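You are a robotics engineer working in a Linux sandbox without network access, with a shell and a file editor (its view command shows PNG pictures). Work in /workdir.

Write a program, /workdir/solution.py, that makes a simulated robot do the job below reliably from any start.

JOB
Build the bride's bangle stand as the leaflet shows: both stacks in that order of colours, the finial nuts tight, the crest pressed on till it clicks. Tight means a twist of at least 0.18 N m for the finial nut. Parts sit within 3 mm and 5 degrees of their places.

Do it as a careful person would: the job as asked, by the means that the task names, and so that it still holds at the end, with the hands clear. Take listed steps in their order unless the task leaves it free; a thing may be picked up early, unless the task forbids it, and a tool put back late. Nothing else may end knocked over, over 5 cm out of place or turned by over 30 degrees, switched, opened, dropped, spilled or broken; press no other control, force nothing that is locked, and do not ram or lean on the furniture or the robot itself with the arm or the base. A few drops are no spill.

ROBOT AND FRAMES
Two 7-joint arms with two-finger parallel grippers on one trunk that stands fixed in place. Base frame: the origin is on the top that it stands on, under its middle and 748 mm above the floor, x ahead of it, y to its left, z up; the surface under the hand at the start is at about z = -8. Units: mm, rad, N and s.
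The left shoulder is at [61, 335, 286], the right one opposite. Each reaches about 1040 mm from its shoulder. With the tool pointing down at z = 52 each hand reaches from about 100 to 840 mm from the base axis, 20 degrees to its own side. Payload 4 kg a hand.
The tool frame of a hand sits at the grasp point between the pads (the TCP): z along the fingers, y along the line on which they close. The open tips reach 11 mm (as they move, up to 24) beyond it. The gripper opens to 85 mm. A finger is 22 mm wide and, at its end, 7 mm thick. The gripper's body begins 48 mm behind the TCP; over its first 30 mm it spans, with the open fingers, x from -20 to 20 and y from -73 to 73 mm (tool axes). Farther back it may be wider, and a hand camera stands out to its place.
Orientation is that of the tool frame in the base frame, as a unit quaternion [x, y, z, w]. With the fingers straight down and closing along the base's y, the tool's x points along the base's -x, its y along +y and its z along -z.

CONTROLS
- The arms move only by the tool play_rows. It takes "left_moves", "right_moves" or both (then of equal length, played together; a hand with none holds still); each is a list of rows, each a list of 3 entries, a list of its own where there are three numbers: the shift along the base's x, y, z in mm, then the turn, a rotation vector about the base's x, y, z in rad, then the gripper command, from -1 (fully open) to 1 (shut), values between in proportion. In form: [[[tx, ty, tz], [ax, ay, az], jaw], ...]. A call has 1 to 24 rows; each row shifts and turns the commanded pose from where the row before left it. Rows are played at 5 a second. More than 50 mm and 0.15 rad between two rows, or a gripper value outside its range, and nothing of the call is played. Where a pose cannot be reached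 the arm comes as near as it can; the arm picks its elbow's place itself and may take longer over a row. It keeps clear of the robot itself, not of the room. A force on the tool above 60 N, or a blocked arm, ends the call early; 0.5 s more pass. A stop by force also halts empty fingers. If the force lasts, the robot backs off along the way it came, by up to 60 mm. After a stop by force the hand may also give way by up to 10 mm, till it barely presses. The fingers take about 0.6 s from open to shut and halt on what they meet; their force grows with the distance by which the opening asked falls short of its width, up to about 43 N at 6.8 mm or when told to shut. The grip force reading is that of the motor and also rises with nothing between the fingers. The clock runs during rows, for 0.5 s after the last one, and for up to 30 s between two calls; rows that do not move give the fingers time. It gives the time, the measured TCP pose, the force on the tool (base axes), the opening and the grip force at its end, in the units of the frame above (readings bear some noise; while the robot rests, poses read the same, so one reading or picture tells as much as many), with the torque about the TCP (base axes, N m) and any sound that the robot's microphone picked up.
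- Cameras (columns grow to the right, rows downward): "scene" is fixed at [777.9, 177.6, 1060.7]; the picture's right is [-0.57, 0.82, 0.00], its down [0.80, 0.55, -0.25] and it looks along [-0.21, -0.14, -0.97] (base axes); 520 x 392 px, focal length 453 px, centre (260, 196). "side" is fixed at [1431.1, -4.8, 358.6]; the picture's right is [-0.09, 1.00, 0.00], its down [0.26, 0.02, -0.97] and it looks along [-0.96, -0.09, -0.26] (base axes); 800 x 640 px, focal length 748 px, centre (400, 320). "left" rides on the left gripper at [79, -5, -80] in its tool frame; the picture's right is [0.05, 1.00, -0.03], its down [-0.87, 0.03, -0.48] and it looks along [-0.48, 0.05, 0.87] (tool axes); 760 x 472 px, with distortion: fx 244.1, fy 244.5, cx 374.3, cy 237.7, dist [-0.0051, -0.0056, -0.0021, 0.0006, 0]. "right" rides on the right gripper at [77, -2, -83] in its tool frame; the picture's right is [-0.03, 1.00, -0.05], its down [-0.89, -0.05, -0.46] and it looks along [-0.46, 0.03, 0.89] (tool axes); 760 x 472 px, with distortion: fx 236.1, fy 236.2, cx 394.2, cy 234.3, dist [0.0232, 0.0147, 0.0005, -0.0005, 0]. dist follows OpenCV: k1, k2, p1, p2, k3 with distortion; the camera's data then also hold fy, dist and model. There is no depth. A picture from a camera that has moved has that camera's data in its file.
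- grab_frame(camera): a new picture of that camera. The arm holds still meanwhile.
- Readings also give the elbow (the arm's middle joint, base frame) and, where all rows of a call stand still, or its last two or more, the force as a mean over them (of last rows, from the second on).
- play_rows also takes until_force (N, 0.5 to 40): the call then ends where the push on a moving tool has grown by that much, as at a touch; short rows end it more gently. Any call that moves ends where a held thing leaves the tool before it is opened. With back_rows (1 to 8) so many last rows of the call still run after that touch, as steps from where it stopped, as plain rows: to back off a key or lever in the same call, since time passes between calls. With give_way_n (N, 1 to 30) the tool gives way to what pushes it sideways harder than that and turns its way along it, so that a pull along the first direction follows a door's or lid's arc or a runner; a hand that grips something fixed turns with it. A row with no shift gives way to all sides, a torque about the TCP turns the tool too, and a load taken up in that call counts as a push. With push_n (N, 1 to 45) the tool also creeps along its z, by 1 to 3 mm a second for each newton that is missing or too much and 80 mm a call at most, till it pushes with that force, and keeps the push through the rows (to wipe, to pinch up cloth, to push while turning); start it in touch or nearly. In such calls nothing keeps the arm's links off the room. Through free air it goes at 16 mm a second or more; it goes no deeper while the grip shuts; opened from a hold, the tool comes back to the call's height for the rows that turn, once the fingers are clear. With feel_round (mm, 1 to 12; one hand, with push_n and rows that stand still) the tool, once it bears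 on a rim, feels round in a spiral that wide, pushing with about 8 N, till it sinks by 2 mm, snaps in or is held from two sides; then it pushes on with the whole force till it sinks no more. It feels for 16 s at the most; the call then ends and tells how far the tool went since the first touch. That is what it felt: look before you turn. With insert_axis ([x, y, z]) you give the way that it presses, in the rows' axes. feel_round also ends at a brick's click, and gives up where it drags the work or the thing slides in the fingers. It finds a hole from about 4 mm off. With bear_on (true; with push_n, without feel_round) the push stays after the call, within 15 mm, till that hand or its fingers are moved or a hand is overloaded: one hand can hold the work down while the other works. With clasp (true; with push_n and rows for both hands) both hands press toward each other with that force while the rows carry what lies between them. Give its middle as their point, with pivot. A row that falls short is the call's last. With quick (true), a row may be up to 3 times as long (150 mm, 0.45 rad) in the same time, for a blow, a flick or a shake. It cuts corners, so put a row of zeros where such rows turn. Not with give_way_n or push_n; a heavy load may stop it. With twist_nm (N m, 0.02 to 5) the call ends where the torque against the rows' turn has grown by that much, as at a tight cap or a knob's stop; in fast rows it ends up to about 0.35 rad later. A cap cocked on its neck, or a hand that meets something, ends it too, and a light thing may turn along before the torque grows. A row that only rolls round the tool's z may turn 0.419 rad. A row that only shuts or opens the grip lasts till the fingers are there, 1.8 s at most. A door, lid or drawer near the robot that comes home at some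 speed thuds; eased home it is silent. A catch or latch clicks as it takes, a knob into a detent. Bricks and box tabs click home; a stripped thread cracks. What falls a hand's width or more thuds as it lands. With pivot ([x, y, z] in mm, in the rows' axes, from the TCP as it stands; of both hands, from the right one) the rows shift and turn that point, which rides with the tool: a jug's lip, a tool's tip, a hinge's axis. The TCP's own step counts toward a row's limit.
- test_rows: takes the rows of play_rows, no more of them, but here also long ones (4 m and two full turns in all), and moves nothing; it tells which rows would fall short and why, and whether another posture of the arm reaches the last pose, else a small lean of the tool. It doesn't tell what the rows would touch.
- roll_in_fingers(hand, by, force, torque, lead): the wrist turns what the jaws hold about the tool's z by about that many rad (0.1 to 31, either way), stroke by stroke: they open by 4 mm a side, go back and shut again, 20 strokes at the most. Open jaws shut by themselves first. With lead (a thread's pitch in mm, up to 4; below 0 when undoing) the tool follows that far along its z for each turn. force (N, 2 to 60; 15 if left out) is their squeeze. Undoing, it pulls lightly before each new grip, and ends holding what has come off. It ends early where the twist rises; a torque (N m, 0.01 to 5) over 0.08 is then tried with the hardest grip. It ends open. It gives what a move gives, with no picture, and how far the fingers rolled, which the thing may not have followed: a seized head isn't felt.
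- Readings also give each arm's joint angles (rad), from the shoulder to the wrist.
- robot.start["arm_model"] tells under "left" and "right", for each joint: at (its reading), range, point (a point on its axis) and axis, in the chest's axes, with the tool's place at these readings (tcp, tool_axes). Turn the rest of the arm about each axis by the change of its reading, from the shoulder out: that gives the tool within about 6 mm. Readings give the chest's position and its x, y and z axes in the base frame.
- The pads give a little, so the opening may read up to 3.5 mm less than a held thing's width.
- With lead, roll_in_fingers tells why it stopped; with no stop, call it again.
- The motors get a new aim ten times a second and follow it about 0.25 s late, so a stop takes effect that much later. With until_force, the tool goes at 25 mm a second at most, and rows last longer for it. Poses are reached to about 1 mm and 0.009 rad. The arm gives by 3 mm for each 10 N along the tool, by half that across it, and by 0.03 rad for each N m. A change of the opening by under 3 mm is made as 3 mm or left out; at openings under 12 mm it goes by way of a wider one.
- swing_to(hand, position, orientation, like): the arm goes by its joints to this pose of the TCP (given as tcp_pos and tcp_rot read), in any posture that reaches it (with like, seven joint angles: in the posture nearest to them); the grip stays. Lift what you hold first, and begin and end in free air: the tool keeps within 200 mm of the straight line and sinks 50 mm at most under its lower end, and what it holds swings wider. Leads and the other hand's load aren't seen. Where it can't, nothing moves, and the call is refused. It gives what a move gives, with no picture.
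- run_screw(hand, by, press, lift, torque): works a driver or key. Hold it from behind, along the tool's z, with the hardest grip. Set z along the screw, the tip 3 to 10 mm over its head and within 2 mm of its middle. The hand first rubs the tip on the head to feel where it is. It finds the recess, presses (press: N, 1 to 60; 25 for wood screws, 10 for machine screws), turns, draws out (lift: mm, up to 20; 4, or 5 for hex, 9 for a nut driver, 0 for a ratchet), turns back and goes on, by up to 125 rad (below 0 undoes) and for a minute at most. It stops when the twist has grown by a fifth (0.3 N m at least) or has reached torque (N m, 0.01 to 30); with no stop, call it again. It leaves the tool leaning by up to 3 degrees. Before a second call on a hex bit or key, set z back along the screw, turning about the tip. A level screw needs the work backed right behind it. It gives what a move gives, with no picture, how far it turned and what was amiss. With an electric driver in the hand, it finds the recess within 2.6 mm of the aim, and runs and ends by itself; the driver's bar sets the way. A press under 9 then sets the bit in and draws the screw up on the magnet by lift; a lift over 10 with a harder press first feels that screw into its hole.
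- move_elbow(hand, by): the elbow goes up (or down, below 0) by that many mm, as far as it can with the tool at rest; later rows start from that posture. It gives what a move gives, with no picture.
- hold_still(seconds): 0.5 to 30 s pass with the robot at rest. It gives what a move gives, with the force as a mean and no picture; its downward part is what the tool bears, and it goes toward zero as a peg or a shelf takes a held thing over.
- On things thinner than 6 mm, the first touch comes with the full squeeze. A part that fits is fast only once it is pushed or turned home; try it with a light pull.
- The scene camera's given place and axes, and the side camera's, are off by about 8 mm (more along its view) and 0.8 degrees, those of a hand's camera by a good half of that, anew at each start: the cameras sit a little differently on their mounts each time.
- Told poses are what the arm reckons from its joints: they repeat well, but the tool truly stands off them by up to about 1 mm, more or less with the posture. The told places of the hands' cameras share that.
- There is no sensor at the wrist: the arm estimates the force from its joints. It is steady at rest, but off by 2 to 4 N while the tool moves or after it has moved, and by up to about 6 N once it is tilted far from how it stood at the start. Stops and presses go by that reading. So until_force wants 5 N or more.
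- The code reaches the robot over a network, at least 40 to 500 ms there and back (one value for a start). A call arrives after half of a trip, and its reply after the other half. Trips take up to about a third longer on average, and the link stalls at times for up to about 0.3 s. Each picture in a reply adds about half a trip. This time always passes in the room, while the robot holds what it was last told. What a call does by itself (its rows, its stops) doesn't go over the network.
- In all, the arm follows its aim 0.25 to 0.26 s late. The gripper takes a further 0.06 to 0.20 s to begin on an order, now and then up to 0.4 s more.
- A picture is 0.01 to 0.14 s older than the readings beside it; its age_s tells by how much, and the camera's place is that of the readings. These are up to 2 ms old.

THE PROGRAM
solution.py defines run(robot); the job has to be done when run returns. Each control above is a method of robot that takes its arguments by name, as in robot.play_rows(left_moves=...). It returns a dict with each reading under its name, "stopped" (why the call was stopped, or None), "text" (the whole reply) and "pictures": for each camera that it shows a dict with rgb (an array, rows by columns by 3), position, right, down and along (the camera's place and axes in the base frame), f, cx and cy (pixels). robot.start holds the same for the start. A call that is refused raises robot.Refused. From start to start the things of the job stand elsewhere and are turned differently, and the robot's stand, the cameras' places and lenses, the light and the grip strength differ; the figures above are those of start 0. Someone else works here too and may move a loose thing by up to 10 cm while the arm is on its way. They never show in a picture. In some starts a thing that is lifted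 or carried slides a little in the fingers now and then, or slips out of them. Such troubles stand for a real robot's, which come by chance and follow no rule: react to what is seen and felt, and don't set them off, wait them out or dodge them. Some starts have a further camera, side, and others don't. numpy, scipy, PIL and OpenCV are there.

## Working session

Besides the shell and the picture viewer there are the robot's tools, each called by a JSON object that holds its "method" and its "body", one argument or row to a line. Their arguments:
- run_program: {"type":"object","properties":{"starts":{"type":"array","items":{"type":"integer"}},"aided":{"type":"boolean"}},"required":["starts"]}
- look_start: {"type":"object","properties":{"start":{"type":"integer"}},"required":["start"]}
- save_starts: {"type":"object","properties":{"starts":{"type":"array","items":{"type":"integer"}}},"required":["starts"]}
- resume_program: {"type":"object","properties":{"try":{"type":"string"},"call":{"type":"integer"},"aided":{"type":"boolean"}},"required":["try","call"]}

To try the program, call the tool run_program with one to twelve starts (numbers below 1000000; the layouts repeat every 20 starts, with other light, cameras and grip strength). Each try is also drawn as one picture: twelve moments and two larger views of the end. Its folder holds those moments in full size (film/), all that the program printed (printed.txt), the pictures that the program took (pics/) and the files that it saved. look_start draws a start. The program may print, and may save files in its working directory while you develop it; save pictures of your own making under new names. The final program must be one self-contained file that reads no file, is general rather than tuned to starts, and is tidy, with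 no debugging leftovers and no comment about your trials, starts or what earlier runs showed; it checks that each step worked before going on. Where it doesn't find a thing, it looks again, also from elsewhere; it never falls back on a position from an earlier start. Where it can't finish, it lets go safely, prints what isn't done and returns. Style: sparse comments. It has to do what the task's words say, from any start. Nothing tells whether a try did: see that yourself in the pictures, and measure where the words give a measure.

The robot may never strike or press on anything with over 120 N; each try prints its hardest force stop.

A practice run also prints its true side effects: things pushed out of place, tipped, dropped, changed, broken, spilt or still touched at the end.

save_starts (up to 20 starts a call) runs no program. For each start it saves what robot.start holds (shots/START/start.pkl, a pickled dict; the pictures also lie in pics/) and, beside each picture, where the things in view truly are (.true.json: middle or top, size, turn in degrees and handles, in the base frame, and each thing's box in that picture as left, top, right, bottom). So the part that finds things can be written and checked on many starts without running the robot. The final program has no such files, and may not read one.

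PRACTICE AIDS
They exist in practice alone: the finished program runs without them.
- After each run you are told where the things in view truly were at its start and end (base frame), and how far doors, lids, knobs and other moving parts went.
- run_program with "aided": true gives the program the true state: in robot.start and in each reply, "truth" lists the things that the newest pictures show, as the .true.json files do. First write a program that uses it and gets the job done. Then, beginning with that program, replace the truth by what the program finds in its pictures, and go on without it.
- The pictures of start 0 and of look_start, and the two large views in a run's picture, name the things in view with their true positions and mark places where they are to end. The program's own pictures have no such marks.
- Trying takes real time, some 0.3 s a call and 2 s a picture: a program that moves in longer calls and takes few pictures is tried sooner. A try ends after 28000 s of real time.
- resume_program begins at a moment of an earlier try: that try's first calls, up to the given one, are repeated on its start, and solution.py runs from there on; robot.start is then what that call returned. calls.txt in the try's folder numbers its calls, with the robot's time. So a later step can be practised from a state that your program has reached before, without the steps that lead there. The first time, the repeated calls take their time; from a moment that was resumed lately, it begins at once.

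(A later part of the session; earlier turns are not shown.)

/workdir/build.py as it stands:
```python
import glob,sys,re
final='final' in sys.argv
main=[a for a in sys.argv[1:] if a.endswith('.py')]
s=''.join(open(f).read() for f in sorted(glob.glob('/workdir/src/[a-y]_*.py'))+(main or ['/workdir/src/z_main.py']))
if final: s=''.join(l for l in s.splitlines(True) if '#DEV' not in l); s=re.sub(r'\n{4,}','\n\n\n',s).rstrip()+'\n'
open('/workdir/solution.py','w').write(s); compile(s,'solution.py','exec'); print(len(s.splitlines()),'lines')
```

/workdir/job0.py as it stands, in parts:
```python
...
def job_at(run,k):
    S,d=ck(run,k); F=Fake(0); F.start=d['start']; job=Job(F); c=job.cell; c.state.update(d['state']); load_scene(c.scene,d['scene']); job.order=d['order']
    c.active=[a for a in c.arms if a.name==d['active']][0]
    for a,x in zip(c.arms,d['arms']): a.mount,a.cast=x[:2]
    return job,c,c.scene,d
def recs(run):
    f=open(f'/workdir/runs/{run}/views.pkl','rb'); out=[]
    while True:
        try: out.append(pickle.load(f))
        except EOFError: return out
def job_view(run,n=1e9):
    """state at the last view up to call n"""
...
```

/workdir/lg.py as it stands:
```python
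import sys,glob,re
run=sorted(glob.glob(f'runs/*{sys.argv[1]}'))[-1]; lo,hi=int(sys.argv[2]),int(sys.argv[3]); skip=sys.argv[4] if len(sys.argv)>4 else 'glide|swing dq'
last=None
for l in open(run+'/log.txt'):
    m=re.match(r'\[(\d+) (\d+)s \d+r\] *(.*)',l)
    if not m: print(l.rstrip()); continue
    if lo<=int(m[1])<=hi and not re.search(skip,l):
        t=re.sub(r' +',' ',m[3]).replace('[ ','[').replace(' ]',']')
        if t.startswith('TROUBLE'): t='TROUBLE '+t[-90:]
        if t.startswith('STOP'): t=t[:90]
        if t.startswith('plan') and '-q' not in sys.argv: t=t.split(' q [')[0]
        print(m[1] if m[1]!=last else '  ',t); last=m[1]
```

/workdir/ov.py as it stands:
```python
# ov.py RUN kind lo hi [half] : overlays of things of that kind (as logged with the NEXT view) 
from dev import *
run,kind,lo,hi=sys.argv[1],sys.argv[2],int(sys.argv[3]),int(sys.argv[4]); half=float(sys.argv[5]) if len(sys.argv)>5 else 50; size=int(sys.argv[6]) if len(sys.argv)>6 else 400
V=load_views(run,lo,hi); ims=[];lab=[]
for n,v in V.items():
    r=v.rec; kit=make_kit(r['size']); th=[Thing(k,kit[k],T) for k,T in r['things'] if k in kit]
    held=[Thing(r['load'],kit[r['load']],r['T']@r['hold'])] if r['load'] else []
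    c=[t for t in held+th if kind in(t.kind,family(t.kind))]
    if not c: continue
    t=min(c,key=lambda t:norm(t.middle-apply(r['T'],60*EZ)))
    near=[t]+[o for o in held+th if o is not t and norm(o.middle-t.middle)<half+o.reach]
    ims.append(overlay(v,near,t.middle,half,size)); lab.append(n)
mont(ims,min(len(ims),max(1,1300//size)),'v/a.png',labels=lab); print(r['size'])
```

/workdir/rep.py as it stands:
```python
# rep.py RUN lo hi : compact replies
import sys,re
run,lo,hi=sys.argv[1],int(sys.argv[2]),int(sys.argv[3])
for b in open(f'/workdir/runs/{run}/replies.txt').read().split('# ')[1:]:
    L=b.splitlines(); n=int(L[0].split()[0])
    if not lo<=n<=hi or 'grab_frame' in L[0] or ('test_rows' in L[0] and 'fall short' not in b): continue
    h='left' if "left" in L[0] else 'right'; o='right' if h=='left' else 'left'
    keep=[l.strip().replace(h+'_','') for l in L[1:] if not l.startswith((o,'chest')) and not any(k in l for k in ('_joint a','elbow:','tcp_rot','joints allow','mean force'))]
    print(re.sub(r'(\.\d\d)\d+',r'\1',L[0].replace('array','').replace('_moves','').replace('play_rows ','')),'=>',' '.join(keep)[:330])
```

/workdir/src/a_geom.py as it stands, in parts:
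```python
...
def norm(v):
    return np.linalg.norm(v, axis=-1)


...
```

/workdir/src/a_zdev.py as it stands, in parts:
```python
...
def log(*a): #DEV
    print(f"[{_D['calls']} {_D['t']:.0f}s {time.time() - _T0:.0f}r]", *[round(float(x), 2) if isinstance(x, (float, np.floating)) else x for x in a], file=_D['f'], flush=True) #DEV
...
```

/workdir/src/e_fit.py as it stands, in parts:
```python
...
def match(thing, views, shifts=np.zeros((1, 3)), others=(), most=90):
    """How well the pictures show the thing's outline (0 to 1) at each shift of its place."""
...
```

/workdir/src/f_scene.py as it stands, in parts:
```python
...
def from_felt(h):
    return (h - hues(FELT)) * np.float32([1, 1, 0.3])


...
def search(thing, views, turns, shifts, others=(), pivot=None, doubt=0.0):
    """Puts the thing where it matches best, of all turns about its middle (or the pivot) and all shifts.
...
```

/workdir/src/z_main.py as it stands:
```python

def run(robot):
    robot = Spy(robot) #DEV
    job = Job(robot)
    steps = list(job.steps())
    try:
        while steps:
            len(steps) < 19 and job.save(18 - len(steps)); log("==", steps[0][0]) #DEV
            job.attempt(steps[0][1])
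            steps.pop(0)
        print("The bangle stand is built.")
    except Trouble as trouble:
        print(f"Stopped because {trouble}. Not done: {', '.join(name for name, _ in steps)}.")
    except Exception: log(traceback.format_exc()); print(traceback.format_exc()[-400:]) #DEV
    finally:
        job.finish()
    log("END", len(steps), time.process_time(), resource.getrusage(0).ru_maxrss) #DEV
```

```bash
cd /workdir && python3 lg.py 018_start30 84 186 'glide|swing dq' | cut -c1-200 | grep -vE "q 0\.[0-2]"; sed -n 318,445p src/f_scene.py
```

```text
86 icon [0.22 0.41] [224. 211. 176.] 219.59
   icon [0.53 0.01] [224. 211. 176.] 216.78
88 icon [0.07 0.12] [215. 202. 167.] 219.29
92 icon [-0.24 0.2] [225. 211. 175.] 219.82
   icon [0.54 0.] [227. 214. 177.] 216.46
   icon [0.2 0.38] [226. 213. 177.] 264.62
   ['gold', 'red', 'white', 'green', 'red', 'gold'] {'roll': 2, 'ring': 12, 'bar': 1, 'crest': 1, 'holder': 1, 'nut': 2} 1.0
   == checkpoint 0
   == velvet roll 1
97 seen roll [434.67 254.21 50.91] [-0. 0. 1.] q 0.76 foot 8.68 [0.17 -0.32 4.] 0.0 2
   plan roll left cost 1.49 slack 15.0 take [434.67 254.21 84.9] [0.87 0.5 -0.] 0.0 leave [453.35 -17.49 95.77] 0.0
99 lower [-0.17 0.29 -0.2] [0.1 1.7 1.] 62.3
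100 grip roll 47.08 46.7 29.2 [-0.07 0.19 0.3] [0.2 2. 0.6]
106 DROP roll [351.9, -110.2, 216.2]
   SLIPPED [351.85 -110.38 181.91]
110 sits 0.04 [-0.12 0. 0.04] 0.43
113 sits 0.04 [-0.21 -0.08 0.06] 0.76
116 sits 0.05 [0.4 0.21 0.21] 0.29
   TROUBLE ipped out of the fingers") <run_path>.Slipped: the velvet roll slipped out of the fingers 
   seen roll [401.58 -154.91 26.88] [0.23 -0.97 0.] q 0.79 foot 8.02 [0.21 -0.38 4.17] 0.0 4
   seen roll [401.58 -154.91 26.88] [0.23 -0.97 0.] q 0.79 foot 8.02 [0.21 -0.38 4.17] 0.0 4
   sought roll [351.85 -110.38 5.25] found
135 seen nut [457.22 -216.54 16.24] [-0.09 0.99 0.11] q 0.39 foot 8.58 [0.29 0.38 4.35] 0.76 2
   seen roll [400.97 -154.89 26.87] [0.23 -0.97 0.] q 0.74 foot 8.13 [0.2 -0.39 4.16] 0.0 2
   seen nut [460.9 -224.04 11.49] [-0.1 0.99 0.1] q 0.4 foot 3.87 [0.29 0.48 4.47] 0.85 2
   seen nut [307.24 -255.38 13.94] [0.48 0.82 0.31] q 0.58 foot 4.05 [0.33 0.67 4.73] 0.99 2
   seen nut [457.07 -216.22 16.32] [-0.11 0.99 0.09] q 0.38 foot 8.68 [0.28 0.36 4.33] 0.75 2
   seen nut [319.06 -251.93 20.01] [-0.19 -0.56 -0.81] q 0.36 foot 11.98 [0.29 0.66 4.72] 0.96 2
   seen nut [461.96 -233.84 8.79] [0.11 -0.82 -0.56] q 0.37 foot 3.68 [0.28 0.43 4.52] 0.82 2
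   seen nut [456.13 -219.98 16.7] [-0.14 -0.62 -0.78] q 0.33 foot 9.09 [0.26 0.43 4.55] 0.8 2
   seen nut [315.06 -251.9 23.34] [0.16 0.23 0.96] q 0.45 foot 8.96 [0.29 0.63 4.72] 0.97 2
   seen nut [457.89 -221.03 17.94] [-0. -0. 1.] q 0.37 foot 5.58 [0.26 0.39 4.38] 0.66 2
   plan roll right cost 4.63 slack 15.0 take [394.2 -126.37 35.27] [0.97 0.23 0.] 20.01 leave [457.65 -24.7 91.09] 70.0
137 lower [0.1 -0.23 1.03] [1.7 -3.2 0.1] 62.1
138 grip roll 47.08 46.7 29.0 [0.5 -0.43 1.03] [1. 0.3 -0.4]
144 hold roll 0.67 [-0.57 -0.11 0.14] [-0.01 0.7 -0.02] 0.67 [-1. -0.11 0.6] [-0. 0.45 -0.01] 
147 hold roll 0.66 [-0.13 -0.17 0.1] [0.02 0.11 0.06] 0.66 [-0.32 -0.15 0.31] [0.03 -0. 0.07] 
   base 0.27 [0.31 0.59 -0.06] 0.08
150 hold roll 0.64 [-0.3 0.45 -0.08] [-0.06 -0.32 -0.18] 0.64 [-0.55 0.5 0.24] [-0.06 -0.5 -0.14] 
153 hold roll 0.6 [-0.17 -0.54 -0.23] [-0.03 -0.33 -0.06] 0.6 [-0.31 -0.58 -0.08] [-0.03 -0.43 -0.09] 
156 hold roll 0.65 [0.21 0.51 0.51] [0.03 0.49 0.05] 0.64 [-0.63 0.46 1.73] [0.06 -0.34 0.15] 
   base 0.33 [95.8 129.45 -0.] 57.26
159 DROP roll [528.6, 145.4, 233.5]
   SLIPPED [523.84 153.13 203.54]
163 sits 0.25 [0.89 0.64 0.14] 0.51
166 sits 0.19 [0.76 0.86 0.07] 0.97
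169 sits 0.15 [0.95 0.56 -0.14] 0.51
177 base 0.13 [-5.72 7.22 0.04] 0.55
185 base 0.49 [-104.57 -73.29 0.02] 39.61
        spots = spots[polygon_distance(hull[:, 0], spots) < -radius - 12]
        edge = np.min([polygon_distance(apply(t.T, t.body.solids[0].rims[0])[:, :2], spots) for t in self.of("tray")], 0)
        spots[:, 2] = self.level + TRAY_HEIGHT * (edge < 0)
        others = [t for t in self.things if t is not thing and t.kind not in GROUND]
        room = np.minimum(clearance(spots[:, None] + np.outer([5, 30], EZ), 0.0, others, 90.0), 2 * abs(edge) - radius)
        room = np.minimum(room, norm((spots - self.bar_rests)[:, :2]) - 85) - radius
        worth = np.minimum(room, 55) - 0.06 * norm(spots - self.base.p) - 0.04 * norm(spots - [480, 0, 0])
        chosen = []
        for k in np.argsort(-worth):
            if room[k] > 12 and len(chosen) < 4 and all(norm(spots[k] - spot) > 90 for spot in chosen):
                chosen.append(spots[k])
        return chosen

    def find_leaflet(self, views, points):
        points = points[(points[:, 2] > 25) & (points[:, 2] < 275) & (norm(points[:, :2] - [300, 0]) < 600)]
        normals = np.array([R[:, 2] for R in yaws(0.5, first=turn(EY, LEAFLET_SLOPE))])
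        votes = np.array([np.histogram(points @ n, np.arange(-900, 901, 2))[0] for n in normals], float)
        votes = ndimage.gaussian_filter(votes, 1.0)
        k, offset = np.unravel_index(votes.argmax(), votes.shape)
        normal, points = normals[k], points[abs(points @ normals[k] - (2 * offset - 899)) < 4]
        if len(points) < 12:
            raise Trouble("the leaflet is not in sight")
        for limit in (2.5, 1.5):
            middle = points.mean(0)
            along = np.cross(EZ, normal)
            normal = unit(normal - along * np.polyfit((points - middle) @ along, (points - middle) @ normal, 1)[0])
            points = points[np.argsort(abs((points - middle) @ normal))[:max(12, np.sum(abs((points - middle) @ normal) < limit))]]
        T = frame(points.mean(0), normal, np.cross(EZ, normal))
        T = shifted(T, T[:3, 1] * (self.level + LEAFLET_MIDDLE - T[2, 3]) / T[2, 1])
        views = best_views(T[:3, 3], [view for view in views if unit(view.eye - T[:3, 3]) @ normal > 0.35], 8)
        across = apply(inv(T), points)[:, 0]
        shifts = grid(span(12, 1.2), span(15, 1.2), [0]) @ T[:3, :3].T
        tried = []
        for size in (0.975, 1.0, 1.025):
            sheet = make_sheet(size)
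            for x in span(216, 24):
                if np.mean(abs(across - x) < LEAFLET_HALF[0] + 15) > 0.93:
                    tried.append((size, Thing("leaflet", sheet, T @ pose(x * EX), berth=3.0)))
                    search(tried[-1][1], views[:5], UPRIGHT, shifts)
        if not tried:
            raise Trouble("the leaflet is not in sight")
        size, leaflet = max(tried, key=lambda trial: trial[1].quality)
        for _ in range(2):
            size *= fit(leaflet, views, SIZED, stiffness=[0.02, 0.02, 0.3, 100, 50, 300, 1])
            leaflet.body = make_sheet(size)
        log("leaflet", leaflet.p, leaflet.axis, size, leaflet.quality, len(points)) #DEV
        self.leaflet = leaflet
        self.things += [leaflet, make_easel(leaflet, self.level)]

    def icon_places(self):
        return apply(self.leaflet.T, np.insert(LEAFLET_ICONS, 2, 0, 1) * self.leaflet.body.bounds.high[0] / LEAFLET_HALF[0])

    def read_icon(self, place, views):
        """The hue of the bangle that the leaflet shows at that place, or None."""
        axes = self.leaflet.T[:3, :3].T
        patch = place + grid(span(8, 0.5), span(4.5, 0.5), [0]) @ axes
        paper = place + grid(np.arange(-48, -22, 2), span(5, 1), [0]) @ axes
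        facing = [view for view in views if angle(view.eye - place, axes[2]) < 60 and norm(view.eye - place) < 310]
        for view in best_views(place, facing, 3):
            (icon, seen), (white, shown) = (view.sample(view.project(points)[None]) for points in (patch, paper))
            if seen.all() and shown.all():
                white = np.median(white[0], 0)
                h = hues(icon[0], view.cast if white.max() > 248 else np.log(white + 10))
                warm, yellow, _ = np.median(h[h[:, 2] < np.percentile(h[:, 2], 55)], 0)
                log("icon", np.array([warm, yellow]), white, norm(view.eye - place)) #DEV
                return warm, yellow
        return None

    def felt_spots(self, views):
        """Places where the trays' felt shows inside bangles."""
        plan = Plan(views, self.level + 19, *AREA, 2.0, self.screens())
        rings = plan.sweep(self.kit["red"], UPRIGHT, ~plan.footprint(self.of("leaflet", "robot"), 20), 9, 0.2)
        if len(rings) < 3:
            raise Trouble("the bangles are not in sight")
        return np.concatenate([T[:3, 3] - 11 * EZ + 8 * circle(6) for T in rings])

    def locate_base(self, views, low=AREA[0], high=AREA[1]):
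        plan = Plan(views, self.level + 18, low, high, 2.0, [t for t in self.screens() if t not in self.fitted])
        free = ~plan.footprint(self.of("leaflet", "easel", "robot"), 30)
        found = [Thing("base", self.kit["base"], T, berth=1.0) for T in plan.sweep(self.kit["base"], yaws(3, 180), free, 3, 0.1)]
        for base in found:
            base.T[2, 3] = self.level
            search(base, self.views_of(base, views, 6) or views, [turn(EZ, a) for a in span(3, 1)],
                   grid(span(5, 1.25), span(5, 1.25), [0] if self.base else span(9, 3)))
        if not found:
            raise Trouble("the stand's base is not in sight")
        return max(found, key=lambda base: base.quality)

    def move_base(self, T):
        for thing in self.fitted:
            thing.T = T @ inv(self.base.T) @ thing.T
        self.base.T = T

    def follow_base(self, views, guess=None):
        """Refits the base with all that is on it; False if the views do not show it there."""
        before = self.base.T
        if guess:
            self.move_base(min(guess.T, guess.T @ HALF_TURN, key=lambda T: gap(T, before)[1]))
        others = [thing for thing in self.things if thing is not self.base]
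        trial = Thing("base", self.base.body, self.base.T)
        search(trial, views, [turn(EZ, a) for a in span(4.5, 1.5)], grid(span(6, 1), span(6, 1), [0]), others)
        fit(trial, views, LEVEL, others, (3, 2, 1.5), (0.02, 0.02, 1.0, 0.02))
        log("   base", trial.quality, trial.p - before[:3, 3], gap(trial.T, before)[1]) #DEV
        found = trial.quality > LEAST_QUALITY["base"]
        self.move_base(trial.T if found else before)
        return found

    def measure_base(self, views):
        """Takes the kit's size and the table's height from the base."""
        for _ in range(3):
            self.resize(self.size * fit(self.base, views, SIZED[[0, 1, 2, 5, 6]], self.things))
        self.table.T = pose(self.base.p * EZ)
        for thing in self.of("tray", "easel"):
            thing.T[2, 3] = self.level

    def woodiness(self, h):
        """Where the hues lie from felt (0) to table top (1), and whether they are like either."""
        h = from_felt(h)
        share = h @ self.wood / (self.wood @ self.wood)
        return share, norm(h - share[..., None] * self.wood) < 0.16 + 0.3 * np.maximum(-h[..., 2], 0)

    def clutter(self, points, views):
        """Which points on the ground show something else than felt or table top in all views."""
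        plain, shown = False, False
        for view in views:
            colours, seen = view.sample(view.project(points))
            plain, shown = plain | (seen & self.woodiness(hues(colours, view.cast))[1]), shown | seen
        return shown & ~plain
```

```bash
cd /workdir && python3 - <<'E'
import glob,re,numpy as np
Q=[];big=[]
for f in sorted(glob.glob('runs/01[0-8]*/log.txt')):
    for l in open(f,errors='ignore'):
        m=re.match(r'\[(\d+) .*?\] +base ([\d.]+) \[(.*?)\] ([\d.]+)',l)
        if m:
            q=float(m[2]); d=np.linalg.norm([float(x) for x in m[3].split()]); Q.append(q)
            if q<0.39 or d>8: big.append((f.split('/')[1],m[1],q,round(d),m[4]))
print(len(Q),np.histogram(Q,np.arange(0,0.8,0.05)))
for b in big: print(b)
E
python3 ov.py 018_start30 roll 144 156 400 430
```

```text
784 (array([  0,   2,   2,   0,   1,   5,  13,  35, 169, 347, 165,  33,  11,
         1,   0]), array([0.  , 0.05, 0.1 , 0.15, 0.2 , 0.25, 0.3 , 0.35, 0.4 , 0.45, 0.5 ,
       0.55, 0.6 , 0.65, 0.7 , 0.75]))
('013_start40', '463', 0.34, 3, '2.9')
('013_start45', '173', 0.35, 1, '0.25')
('013_start45', '214', 0.37, 1, '0.06')
('013_start45', '268', 0.37, 2, '0.33')
('013_start45', '279', 0.38, 1, '0.31')
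('013_start45', '337', 0.32, 5, '0.97')
('013_start45', '553', 0.31, 8, '4.27')
('013_start45', '611', 0.3, 3, '0.24')
('013_start45', '623', 0.31, 1, '0.19')
('013_start45', '636', 0.33, 0, '0.05')
('013_start46', '105', 0.36, 1, '0.73')
('013_start46', '160', 0.37, 0, '0.56')
('013_start49', '478', 0.29, 0, '0.01')
('015_start51', '695', 0.35, 0, '0.07')
('015_start52', '667', 0.08, 4, '1.77')
('015_start54', '754', 0.36, 0, '0.12')
('015_start58', '791', 0.37, 0, '1.06')
('016_start20', '1039', 0.07, 7, '4.9')
('016_start20', '1047', 0.48, 53, '9.28')
('016_start23', '294', 0.37, 0, '0.25')
('016_start25', '260', 0.22, 1, '1.94')
('016_start26', '179', 0.38, 0, '0.02')
('016_start27', '190', 0.34, 2, '0.1')
('016_start27', '508', 0.38, 0, '0.1')
('016_start27', '936', 0.36, 0, '0.22')
('016_start28', '325', 0.29, 1, '0.26')
('016_start28', '782', 0.38, 0, '0.17')
('016_start28', '1041', 0.12, 1, '0.79')
('016_start28', '1141', 0.38, 1, '0.0')
('016_start29', '352', 0.32, 1, '0.29')
('016_start29', '399', 0.35, 1, '0.23')
('018_start21', '724', 0.38, 1, '0.25')
('018_start23', '296', 0.36, 1, '0.13')
('018_start26', '177', 0.36, 1, '0.12')
('018_start26', '672', 0.29, 1, '0.28')
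('018_start30', '147', 0.27, 1, '0.08')
('018_start30', '156', 0.33, 161, '57.26')
('018_start30', '177', 0.13, 9, '0.55')
('018_start30', '185', 0.49, 128, '39.61')
('018_start35', '176', 0.36, 1, '0.09')
('018_start36', '488', 0.32, 1, '0.35')
('018_start36', '501', 0.34, 1, '0.55')
('018_start36', '514', 0.38, 0, '0.06')
('018_start36', '961', 0.38, 6, '3.42')
('018_start36', '1149', 0.38, 1, '0.25')
('018_start37', '244', 0.38, 0, '0.12')
('018_start37', '635', 0.38, 0, '0.14')
0.9974719011819151
```

View /workdir/v/a.png

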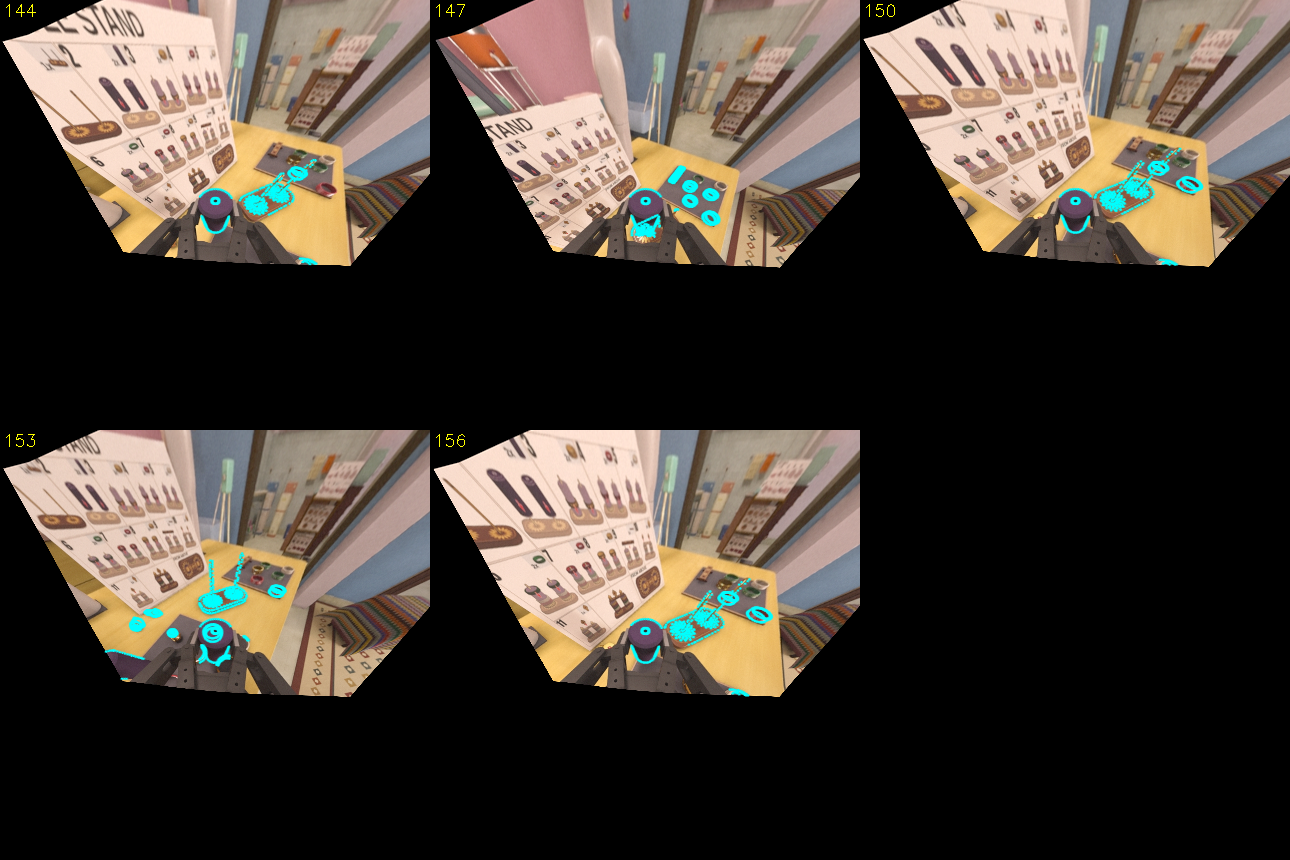

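View /workdir/runs/018_start30/film.png

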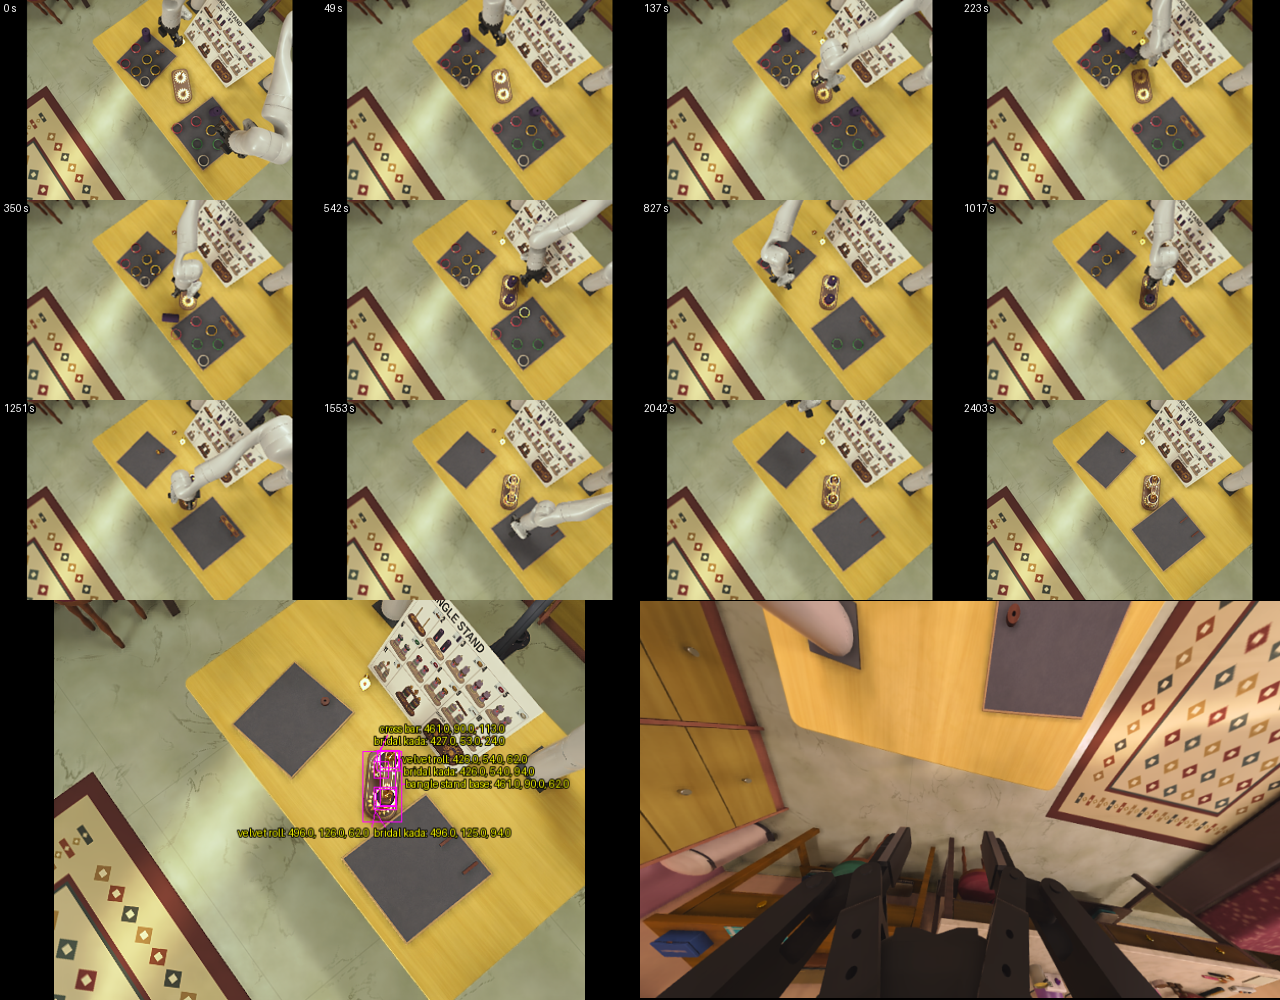

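```bash
cd /workdir && python3 lg.py 018_start30 1243 1460 'glide|swing dq' | cut -c1-200 | grep -E "seen nut|sought|wide" | grep -vE "q 0\.([0-2]|3[0-2]|3 )" | uniq | head -70; python3 lg.py 018_start23 380 620 'glide|swing dq|seen|hold|STOP|base' | cut -c1-170 | head -70
```

```text
1255 seen nut [496.63 127.32 146.78] [-0.02 0.18 0.98] q 0.49 foot 132.89 [0.35 0.74 4.61] 0.87 2
   seen nut [543.97 167.66 2.98] [-0.08 -0.9 0.43] q 0.37 foot -8.67 [0.12 0.66 5.1] 0.98 4
   sought nut [497.74 123.96 5.25] not found
   wide search nut
1332 seen nut [541.75 169.62 4.44] [-0. -1. 0.09] q 0.39 foot -3.22 [0.12 0.7 5.06] 0.91 4
1342 seen nut [542.29 169.47 3.8] [-0. -1. -0.08] q 0.34 foot -3.34 [0.15 0.52 4.82] 0.78 3
   seen nut [542. 169.78 3.98] [-0.01 -0.99 -0.13] q 0.35 foot -2.92 [0.15 0.51 4.82] 0.78 3
   seen nut [542.08 169.8 3.79] [-0.01 -0.99 -0.13] q 0.36 foot -3.1 [0.15 0.52 4.82] 0.77 3
   seen nut [540.54 168. 4.97] [-0.02 -0.87 0.48] q 0.38 foot -7.28 [0.13 0.62 4.94] 0.97 4
   seen nut [550.59 169.62 10.49] [0.05 -0.98 0.2] q 0.39 foot 2.06 [0.12 0.76 5.07] 0.99 4
   seen nut [464.14 178.07 7.55] [-0.73 0.65 -0.2] q 0.37 foot 0.97 [0.11 0.44 5.06] 0.87 3
   seen nut [536.55 172.33 6.07] [0.65 0.64 -0.41] q 0.37 foot 1.18 [0.14 0.57 4.77] 0.97 4
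   seen nut [471.68 177.39 5.87] [-0.64 0.58 -0.5] q 0.33 foot 0.78 [0.13 0.31 4.88] 0.81 3
   seen nut [475.31 159.74 3.37] [-0.8 0.08 -0.59] q 0.35 foot -1.69 [0.2 0.25 4.67] 0.63 3
   sought nut [570.55 233.75 5.25] found
   seen nut [542.95 168.72 3.88] [0.01 -0.93 -0.36] q 0.36 foot -1.59 [0.14 0.73 4.79] 1.0 3
   seen nut [532.94 171.34 2.86] [0.66 0.65 -0.38] q 0.34 foot -2.36 [0.17 0.49 4.46] 0.94 3
   seen nut [547.15 167.63 4.09] [-0. -0.89 0.46] q 0.39 foot -7.91 [0.13 0.75 5.03] 0.97 4
   seen nut [536.53 167.57 3.58] [0.01 -0.88 0.48] q 0.35 foot -8.54 [0.14 0.53 4.88] 0.94 4
   seen nut [471.83 168.36 3.21] [-0. -0.91 0.42] q 0.36 foot -8.2 [0.11 0.39 4.98] 0.83 3
   seen nut [534.33 172.17 6.6] [0.7 0.67 -0.25] q 0.37 foot 0.44 [0.15 0.54 4.7] 0.99 4
   seen nut [525.82 177.37 7.08] [0.58 0.72 -0.39] q 0.37 foot 1.89 [0.17 0.32 4.6] 0.84 4
   sought nut [571.43 232.67 5.25] found
   seen nut [532.65 167.29 16.42] [-0. -0.98 -0.22] q 0.36 foot 10.02 [0.16 0.45 4.69] 0.93 3
   seen nut [543.75 167.31 15.88] [-0.02 -0.97 -0.22] q 0.34 foot 9.5 [0.14 0.73 4.88] 0.99 2
1428 seen nut [544.16 171.41 4.24] [0.72 0.68 -0.13] q 0.34 foot -2.63 [0.13 0.71 4.82] 0.99 4
   seen nut [543.77 171.84 4.38] [0.77 0.63 -0.11] q 0.34 foot -2.62 [0.13 0.7 4.79] 0.99 4
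   sought nut [541.69 167.78 5.25] found
   seen nut [458.71 172.66 5.93] [-0.68 0.73 0.07] q 0.34 foot -1.69 [0.12 0.58 4.84] 0.86 3
   seen nut [460.71 173.6 8.62] [-0.67 0.73 0.08] q 0.35 foot 0.99 [0.13 0.46 4.85] 0.87 3
   seen nut [448.97 182.44 19.06] [-0.56 0.51 -0.66] q 0.4 foot 13.43 [0.12 0.5 4.82] 0.86 2
385 lower [0.2 0.02 1.58] [0.2 3.4 2.8] 58.5
398 sought gold [560.23 269.82 0.08] found
403 plan gold left cost 2.66 slack 15.0 take [565.12 271.53 13.81] [1. -0. -0.] 14.0 leave [441.17 86.04 33.5] 14.0
405 lower [-0.02 -0.33 -1.21] [0.9 -0.3 2.8] 74.0
406 grip gold 58.55 58.8 35.4 [-0.02 -0.23 -0.31] [0.6 -0.3 3.]
414 early 42.0
415 lower [0.64 -0.88 58.08] [-0.4 0.7 2.7] 58.8
417 pull 0.5 -2.2
   NOT HOME
426 early 42.0
427 lower [0.96 0.3 57.3] [0.9 -0.8 3.1] 58.8
428 pull 0.5 -0.3
   NOT HOME
435 early 42.0
436 lower [1.22 -0.22 57.15] [0.3 -0.4 3.6] 58.8
438 pull -0.9 -1.9
   NOT HOME
439 TROUBLE es not go into its place") <run_path>.Trouble: the gold bangle does not go into its place 
445 lower [0.08 -0.19 3.05] [0.1 0.6 5.8] 58.8
451 plan gold left cost 2.67 slack 15.0 take [550.71 73.25 14.11] [0.34 -0.94 0.] 14.0 leave [441.82 84.25 33.34] 14.0
454 lower [0.39 0.15 -0.51] [-2.7 1.5 3.3] 74.0
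455 grip gold 58.55 58.8 34.9 [0.19 0.15 -0.41] [-2.9 1.6 3.1]
468 early 42.0
469 lower [-0.12 -0.25 58.03] [-0.1 -0.8 3.5] 58.8
470 pull 2.0 -0.3
   NOT HOME
478 early 42.0
479 lower [-0.13 -0.08 57.64] [-0.1 1.2 2.6] 58.8
480 pull 0.4 -0.5
   NOT HOME
489 early 42.0
490 lower [-0.05 0.04 57.85] [-0.3 0.4 2.8] 58.8
492 pull 0.2 -0.6
   NOT HOME
493 TROUBLE es not go into its place") <run_path>.Trouble: the gold bangle does not go into its place 
503 lower [0.58 -0.78 2.96] [-0.1 -0.6 4.5] 58.8
509 plan gold left cost 2.7 slack 15.0 take [562.42 268.37 14.13] [-0.34 -0.94 -0.] 14.0 leave [441.37 83.82 33.33] 14.0
511 lower [0.28 -0.37 0.07] [0.4 3.1 1.6] 73.6
512 grip gold 58.55 58.1 34.5 [0.68 -0.17 0.87] [0.3 2.6 1.6]
523 early 42.0
524 lower [-1.03 -0.38 57.88] [-2. 1.6 3.5] 58.1
525 pull 0.4 -0.2
   NOT HOME
533 early 42.0
534 lower [-0.22 -0.01 58.89] [-0.2 0.4 2.2] 58.1
535 pull 0.3 -1.9
   NOT HOME
545 early 39.0
546 lower [0.13 -0.63 61.72] [0.4 1.6 1.8] 58.1
548 pull 0.6 -0.9
   NOT HOME
549 TROUBLE es not go into its place") <run_path>.Trouble: the gold bangle does not go into its place 
555 lower [-0.27 -0.37 2.88] [0.3 2.4 1.4] 58.1
562 plan gold left cost 2.71 slack 15.0 take [561.06 268.26 14.16] [-0.77 -0.64 0.] 14.0 leave [441.11 83.21 33.31] 14.0
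566 lower [0.64 0.34 0.44] [-0.4 -0.5 1.8] 74.0
567 grip gold 58.55 58.5 35.1 [0.54 0.34 0.94] [-1.2 0.7 0.9]
580 early 39.0
581 lower [1.26 -0.33 60.65] [0.9 0.8 2.] 58.5
582 pull -0.6 -1.5
   NOT HOME
590 early 42.0
591 lower [1.32 -0.12 57.68] [-0.2 0.8 2.3] 58.5
593 pull -0.9 -2.1
   NOT HOME
602 early 42.0
603 lower [0.85 0. 58.16] [0.5 0.2 2.8] 58.5
604 pull 0.1 -0.7
   NOT HOME
605 TROUBLE es not go into its place") <run_path>.Trouble: the gold bangle does not go into its place 
611 lower [-0.66 -0.28 3.16] [-0.8 0.4 1.1] 58.5
```

```bash
cd /workdir && python3 build.py >/dev/null && cat > t37.py <<'E'
from job0 import *
import re
T=[];F=[]
for f in sorted(glob.glob('runs/01[3-8]*/log.txt')):
    run=f.split('/')[1]
    try: job,c,S,d=job_at(run,0)
    except Exception as e: continue
    t=[];fa=[]
    for l in open(f,errors='ignore'):
        m=re.search(r'seen (nut|crest) \[(.*?)\] \[(.*?)\] q ([\d.]+) foot (\S+) \[(.*?)\]',l)
        if m:
            q=float(m[4]); h=np.array([float(x) for x in m[6].split()]); g=from_felt(h); share=g@S.wood/(S.wood@S.wood)
            r=norm(g-np.clip(share,0,1.15)*S.wood)
            if q>=0.52: t.append(r)
            elif 0.33<=q<0.42 and h[1]>0.17 and h[1]>h[0]-0.08: fa.append(r)
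    if t: print(run,S.wood.round(2),len(t),np.percentile(t,[0,5,50]).round(2),len(fa),np.mean(np.array(fa)<0.11).round(2) if fa else '')
E
python3 t37.py | sort -k6 | awk '{print}' | cut -c1-100 | sort -t'[' -k3 | head -24; python3 lg.py 018_start23 297 380 'glide|swing dq|hold|STOP|base' | cut -c1-170 | grep -vE "q 0\.[0-2]" | uniq | head -50
```

```text
016_start25 [0.02 0.47 0.29] 100 [0.11 0.2  0.41] 47 0.02
016_start22 [0.11 0.78 0.26] 10 [0.13 0.13 0.32] 12 0.0
015_start57 [0.12 0.47 0.18] 15 [0.14 0.25 0.36] 6 0.17
015_start52 [0.12 0.34 0.18] 15 [0.15 0.15 0.35] 11 0.0
016_start32 [0.12 0.52 0.22] 68 [0.17 0.21 0.34] 43 0.09
018_start30 [0.08 0.72 0.3 ] 72 [0.17 0.23 0.32] 74 0.05
018_start21 [0.11 0.59 0.25] 62 [0.18 0.19 0.29] 52 0.12
013_start47 [0.11 0.58 0.22] 4 [0.24 0.25 0.26] 3 0.0
015_start55 [0.13 0.53 0.21] 18 [0.25 0.25 0.31] 4 0.0
018_start35 [0.04 0.38 0.18] 81 [0.27 0.28 0.41] 51 0.22
016_start27 [0.   0.27 0.19] 117 [0.28 0.36 0.47] 65 0.02
017_start29 [0.16 0.26 0.22] 31 [0.29 0.31 0.39] 19 0.32
013_start41 [0.07 0.44 0.18] 14 [0.29 0.31 0.45] 9 0.11
015_start54 [0.03 0.46 0.25] 19 [0.3  0.3  0.35] 14 0.0
015_start56 [0.05 0.33 0.24] 21 [0.3  0.35 0.51] 12 0.17
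018_start34 [0.11 0.37 0.21] 4 [0.31 0.31 0.32] 6 0.33
013_start46 [0.16 0.16 0.14] 2 [0.32 0.33 0.34] 2 0.0
015_start59 [0.1  0.16 0.19] 21 [0.32 0.44 0.62] 5 0.0
016_start29 [0.16 0.26 0.22] 4 [0.33 0.33 0.38] 6 0.0
015_start51 [0.05 0.46 0.22] 21 [0.33 0.33 0.39] 19 0.11
018_start36 [0.18 0.31 0.2 ] 60 [0.33 0.34 0.45] 37 0.11
013_start49 [0.2  0.11 0.16] 32 [0.33 0.38 0.45] 10 0.0
013_start44 [0.08 0.26 0.23] 5 [0.34 0.34 0.35] 0 
018_start26 [0.17 0.23 0.23] 78 [0.35 0.36 0.41] 41 0.12
298 lower [0.61 0.11 0.96] [-0.1 1.2 1.] 47.7
299 lower [-0.6 -0.1 -0.48] [1.6 0.9 1.8] 47.7
304 sits 0.63 [-0.36 -0.15 0.08] 0.38
   seen roll [382.79 169.48 57.64] [-0. -0.01 1.] q 0.63 foot 19.39 [0.18 -0.3 3.86] 0.01 1
   == checkpoint 2
   == bangle 1 of stack 1
309 seen red [501.33 359.77 3.45] [-0. 0. 1.] q 0.59 foot 6.33 [0.55 -0.08 4.15] 0.66 2
   seen gold [506.35 442.22 7.03] [-0. -0. 1.] q 0.78 foot 8.38 [0.26 0.6 4.44] 1.0 2
   seen green [588.81 470.34 4.87] [0. 0. 1.] q 0.67 foot 8.06 [-0.48 0.31 4.62] 0.92 2
   seen green [474.29 531.37 4.75] [-0. 0. 1.] q 0.77 foot 7.94 [-0.68 0.47 4.93] 1.0 2
   seen bar [401.22 465.27 11.37] [-0. -0. 1.] q 0.72 foot 16.5 [0.36 0.26 4.4] 0.75 2
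   seen red [496.63 360.8 5.39] [-0. -0. 1.] q 0.81 foot 8.28 [1.12 -0.06 4.1] 0.98 2
   seen gold [506.35 442.22 7.03] [-0. -0. 1.] q 0.78 foot 8.38 [0.25 0.6 4.45] 1.0 2
   seen green [474.29 531.37 4.75] [0. -0. 1.] q 0.77 foot 7.94 [-0.69 0.47 4.94] 1.0 2
   plan gold left cost 3.04 slack 15.0 take [507.64 443.31 22.16] [-0.64 0.77 -0.] 14.0 leave [442.02 84.21 33.22] 14.0
311 lower [-1.04 -0.11 0.24] [1.1 0.2 2.2] 73.6
312 grip gold 58.55 58.1 35.2 [-1.04 -0.21 0.54] [1.4 0.3 2.1]
316 DROP gold [479.3, 291.3, 113.0]
   SLIPPED [478.53 290.93 97.33]
317 TROUBLE ipped out of the fingers") <run_path>.Slipped: the gold bangle slipped out of the fingers 
   seen gold [496.18 381.22 6.67] [-0. -0. 1.] q 0.49 foot 8.02 [0.22 0.29 4.19] 0.52 4
   seen red [496.64 361. 5.79] [0. -0. 1.] q 0.64 foot 8.67 [0.81 -0.03 4.16] 0.81 4
   seen red [659.02 351.35 5.63] [0. -0. 1.] q 0.78 foot 8.51 [0.81 0. 4.18] 0.95 3
   seen gold [436.53 78.52 17.43] [0. -0. 1.] q 0.34 foot 18.78 [0.14 -0.05 3.77] 0.24 2
   seen gold [380.78 166.95 10.48] [0.13 0.23 0.96] q 0.36 foot 4.71 [0.2 0.49 4.56] 0.83 2
   stray gold [496.36 371.82 15.01] [-0.18 0.85 0.5] 0.63 0.15
   seen gold [496.07 369.15 17.36] [-0.11 0.78 0.61] q 0.4 foot 1.93 [0.31 0.35 4.31] 0.57 4
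   sought gold [478.53 290.93 0.08] found
333 seen red [496.97 360.65 5.72] [0. -0. 1.] q 0.65 foot 8.61 [0.86 -0.03 4.02] 0.95 2
   seen gold [497.28 369.95 17.82] [-0.03 0.72 0.69] q 0.51 foot 3.33 [0.32 0.04 4.19] 0.4 2
   seen gold [497.23 371.28 15.54] [-0.03 0.73 0.69] q 0.54 foot 0.99 [0.3 0.29 4.23] 0.51 2
   seen red [497.06 360.68 5.64] [0. -0. 1.] q 0.63 foot 8.52 [0.87 -0.03 4.04] 0.85 2
   seen gold [495.95 377.96 9.12] [0. 0. 1.] q 0.48 foot 10.48 [0.25 0.31 4.16] 0.57 2
   plan gold left cost 3.96 slack 15.0 take [497.37 367.88 28.23] [-1. -0.04 -0.] 1.74 leave [449.98 90.38 24.3] 45.0
337 lower [-0.37 0.62 0.47] [-1.4 1.1 0.4] 74.0
338 grip gold 58.55 58.8 35.3 [-0.37 0.72 0.97] [-1.8 1.1 0.2]
348 early 33.0
349 lower [1.13 0.31 67.79] [-0.3 -0.3 3.2] 58.8
350 pull 0.5 -1.0
   NOT HOME
360 early 33.0
361 lower [0.63 -0.16 68.01] [-0.3 2. 2.4] 58.8
362 pull 0.3 -1.6
   NOT HOME
373 early 30.0
374 lower [0.74 -0.24 70.02] [-0.3 2.4 3.3] 58.8
375 pull 0.7 -1.7
   NOT HOME
376 TROUBLE es not go into its place") <run_path>.Trouble: the gold bangle does not go into its place 
```

```bash
cd /workdir && python3 rep.py 018_start34 232 237 | cut -c1-250; cat > t38.py <<'E'
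from job0 import *
run='018_start34'
for n in (197,211,224,236,267):
    job,c,S=job_view(run,n); r=[r for r in recs(run) if r['n']<=n][-1]
    print(r.keys()); break
E
python3 t38.py; cat src/a_zdev.py | cut -c1-330; cat fake.py | head -60
```

```text
232 {'left': (6, ([ 37.13,  48.22, -23.86]), -0.41)}  => t: 308.5 tcp_pos: [367.6, 13.7, 62.2] wrist_force: [0.9, -0.2, 0.9] ft_torque: [-0.04, 0.12, -0.04] width: 60.0 grip_force: 0.0
235 {'left': (20, ([-25.23, -50.21,  54.4 ]), -0.41)}  => t: 314.2 tcp_pos: [342.4, -36.5, 117.3] wrist_force: [-0.6, 3.1, 2.3] ft_torque: [-0.2, 0.08, -0.09] width: 60.0 grip_force: 0.1
237 {'left': (3, ([ 0.  ,  0.  , 43.33]), -0.41)}  => t: 315.8 tcp_pos: [342.4, -37.1, 160.5] wrist_force: [-0.7, 3.1, 0.9] ft_torque: [-0.17, -0.04, -0.06] width: 60.0 grip_force: 0.0
dict_keys(['n', 'hand', 'mount', 'cast', 'T', 'width', 'q', 'hold', 'load', 'things', 'size'])
import pickle, time, os, traceback, resource #DEV
np.set_printoptions(precision=2, suppress=True, linewidth=200); cv2.setNumThreads(1) #DEV
_T0 = time.time(); _D = {'n': 0, 't': 0, 'f': None, 'calls': 0} #DEV
def log(*a): #DEV
    print(f"[{_D['calls']} {_D['t']:.0f}s {time.time() - _T0:.0f}r]", *[round(float(x), 2) if isinstance(x, (float, np.floating)) else x for x in a], file=_D['f'], flush=True) #DEV
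def keep_view(arm, picture, view): #DEV
    view.n = _D['calls'] #DEV
    with open('views.pkl', 'ab') as f: pickle.dump(dict(n=view.n, hand=arm.name, mount=arm.mount, cast=arm.cast, T=arm.T, width=arm.width, q=arm.q, hold=arm.hold, load=arm.load and arm.load.kind, things=[(t.kind, t.T) for t in arm.cell.obstacles()], size=arm.cell.scene.size), f) #DEV
class Spy: #DEV
    def __init__(self, robot): self.r = robot; self.start = robot.start; self.Refused = robot.Refused; _D['f'] = open('log.txt', 'w'); self.g = open('replies.txt', 'w') #DEV
    def __getattr__(self, name): #DEV
        def f(**kw): #DEV
            _D['calls'] += 1; r = getattr(self.r, name)(**kw); _D['t'] = r.get('t', _D['t']) #DEV
            print('#', _D['calls'], name, {k: (len(v), np.sum([x[0] for x in v], 0), v[-1][2]) if k.endswith('moves') else v for k, v in kw.items() if k not in ('like', 'orientation')}, '\n', r['text'] if name != 'grab_frame' else '', file=self.g, flush=True) #DEV
            return r #DEV
        return f #DEV
def dump_scene(S): return dict(size=S.size, top=S.top, wood=S.wood, rests=S.bar_rests, things=[(t.kind, t.T, t.body.bounds.high, t.berth, t.quality, t in S.fitted) for t in S.things]) #DEV
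def load_scene(S, d): #DEV
    S.things = [t for t in S.things if t.kind in ('table', 'robot')]; S.resize(d['size']); S.top = d['top']; S.wood = d.get('wood'); S.bar_rests = d.get('rests'); S.fitted = [] #DEV
    for kind, T, high, berth, q, fitted in d['things']: #DEV
        if kind == 'table': S.table.T = T #DEV
        if kind in ('table', 'robot', 'rest'): continue #DEV
        body = S.kit[kind] if kind in S.kit else make_sheet(high[0] / 210) if kind == 'leaflet' else make_easel(S.leaflet, 0).body if kind == 'easel' else Body(Prism(rectangle(*high[:2]), 0, high[2])) #DEV
        t = Thing(kind, body, T, berth, q); S.things.append(t); S.fitted += [t] * fitted #DEV
        if kind in ('base', 'leaflet'): setattr(S, kind, t) #DEV
    return S #DEV
"""kinematic stand-in for checking planning code offline"""
from dev import *
from dev import _D
class Fake:
    class Refused(Exception): pass
    def __init__(s,n):
        s.start=start(n); s.s={k:v for k,v in s.start.items() if k!='pictures'}; s.s['stopped']=None; s.s['text']=''
        chest=pose(s.start["chest position"], np.transpose(s.start["chest axes"]))
        s.ch={h:Chain(s.start['arm_model'][h],chest) for h in HANDS}
    def put(s,h,T,q):
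        q=s.ch[h].settle(np.array([q]),T)[0]; s.s[h+'_joint angles']=q; s.s[h+'_tcp_pos']=T[:3,3]; s.s[h+'_tcp_rot']=Rotation.from_matrix(T[:3,:3]).as_quat()
    def play_rows(s,**k):
        for h in HANDS:
            for d,w,j in k.get(h+'_moves',[]):
                assert norm(np.array(d))<=50 and norm(np.array(w))<=.15,(d,w)
                s.put(h,pose(np.add(s.s[h+'_tcp_pos'],d),rotmat(w)@Rotation.from_quat(s.s[h+'_tcp_rot']).as_matrix()),s.s[h+'_joint angles']); s.s['t']+=.2; s.s[h+'_width']=42.5*(1-j)
        s.s['t']+=.8; return dict(s.s)
    def test_rows(s,**k): return {'text':'every row is in reach'}
    def swing_to(s,hand,position,orientation,like):
        s.s['t']+=1+abs(np.subtract(like,s.s[hand+'_joint angles'])).max()/.45; s.put(hand,pose(position,Rotation.from_quat(orientation).as_matrix()),like); return dict(s.s)
    def grab_frame(s,camera): return {'pictures':s.start['pictures'],'text':''}
```

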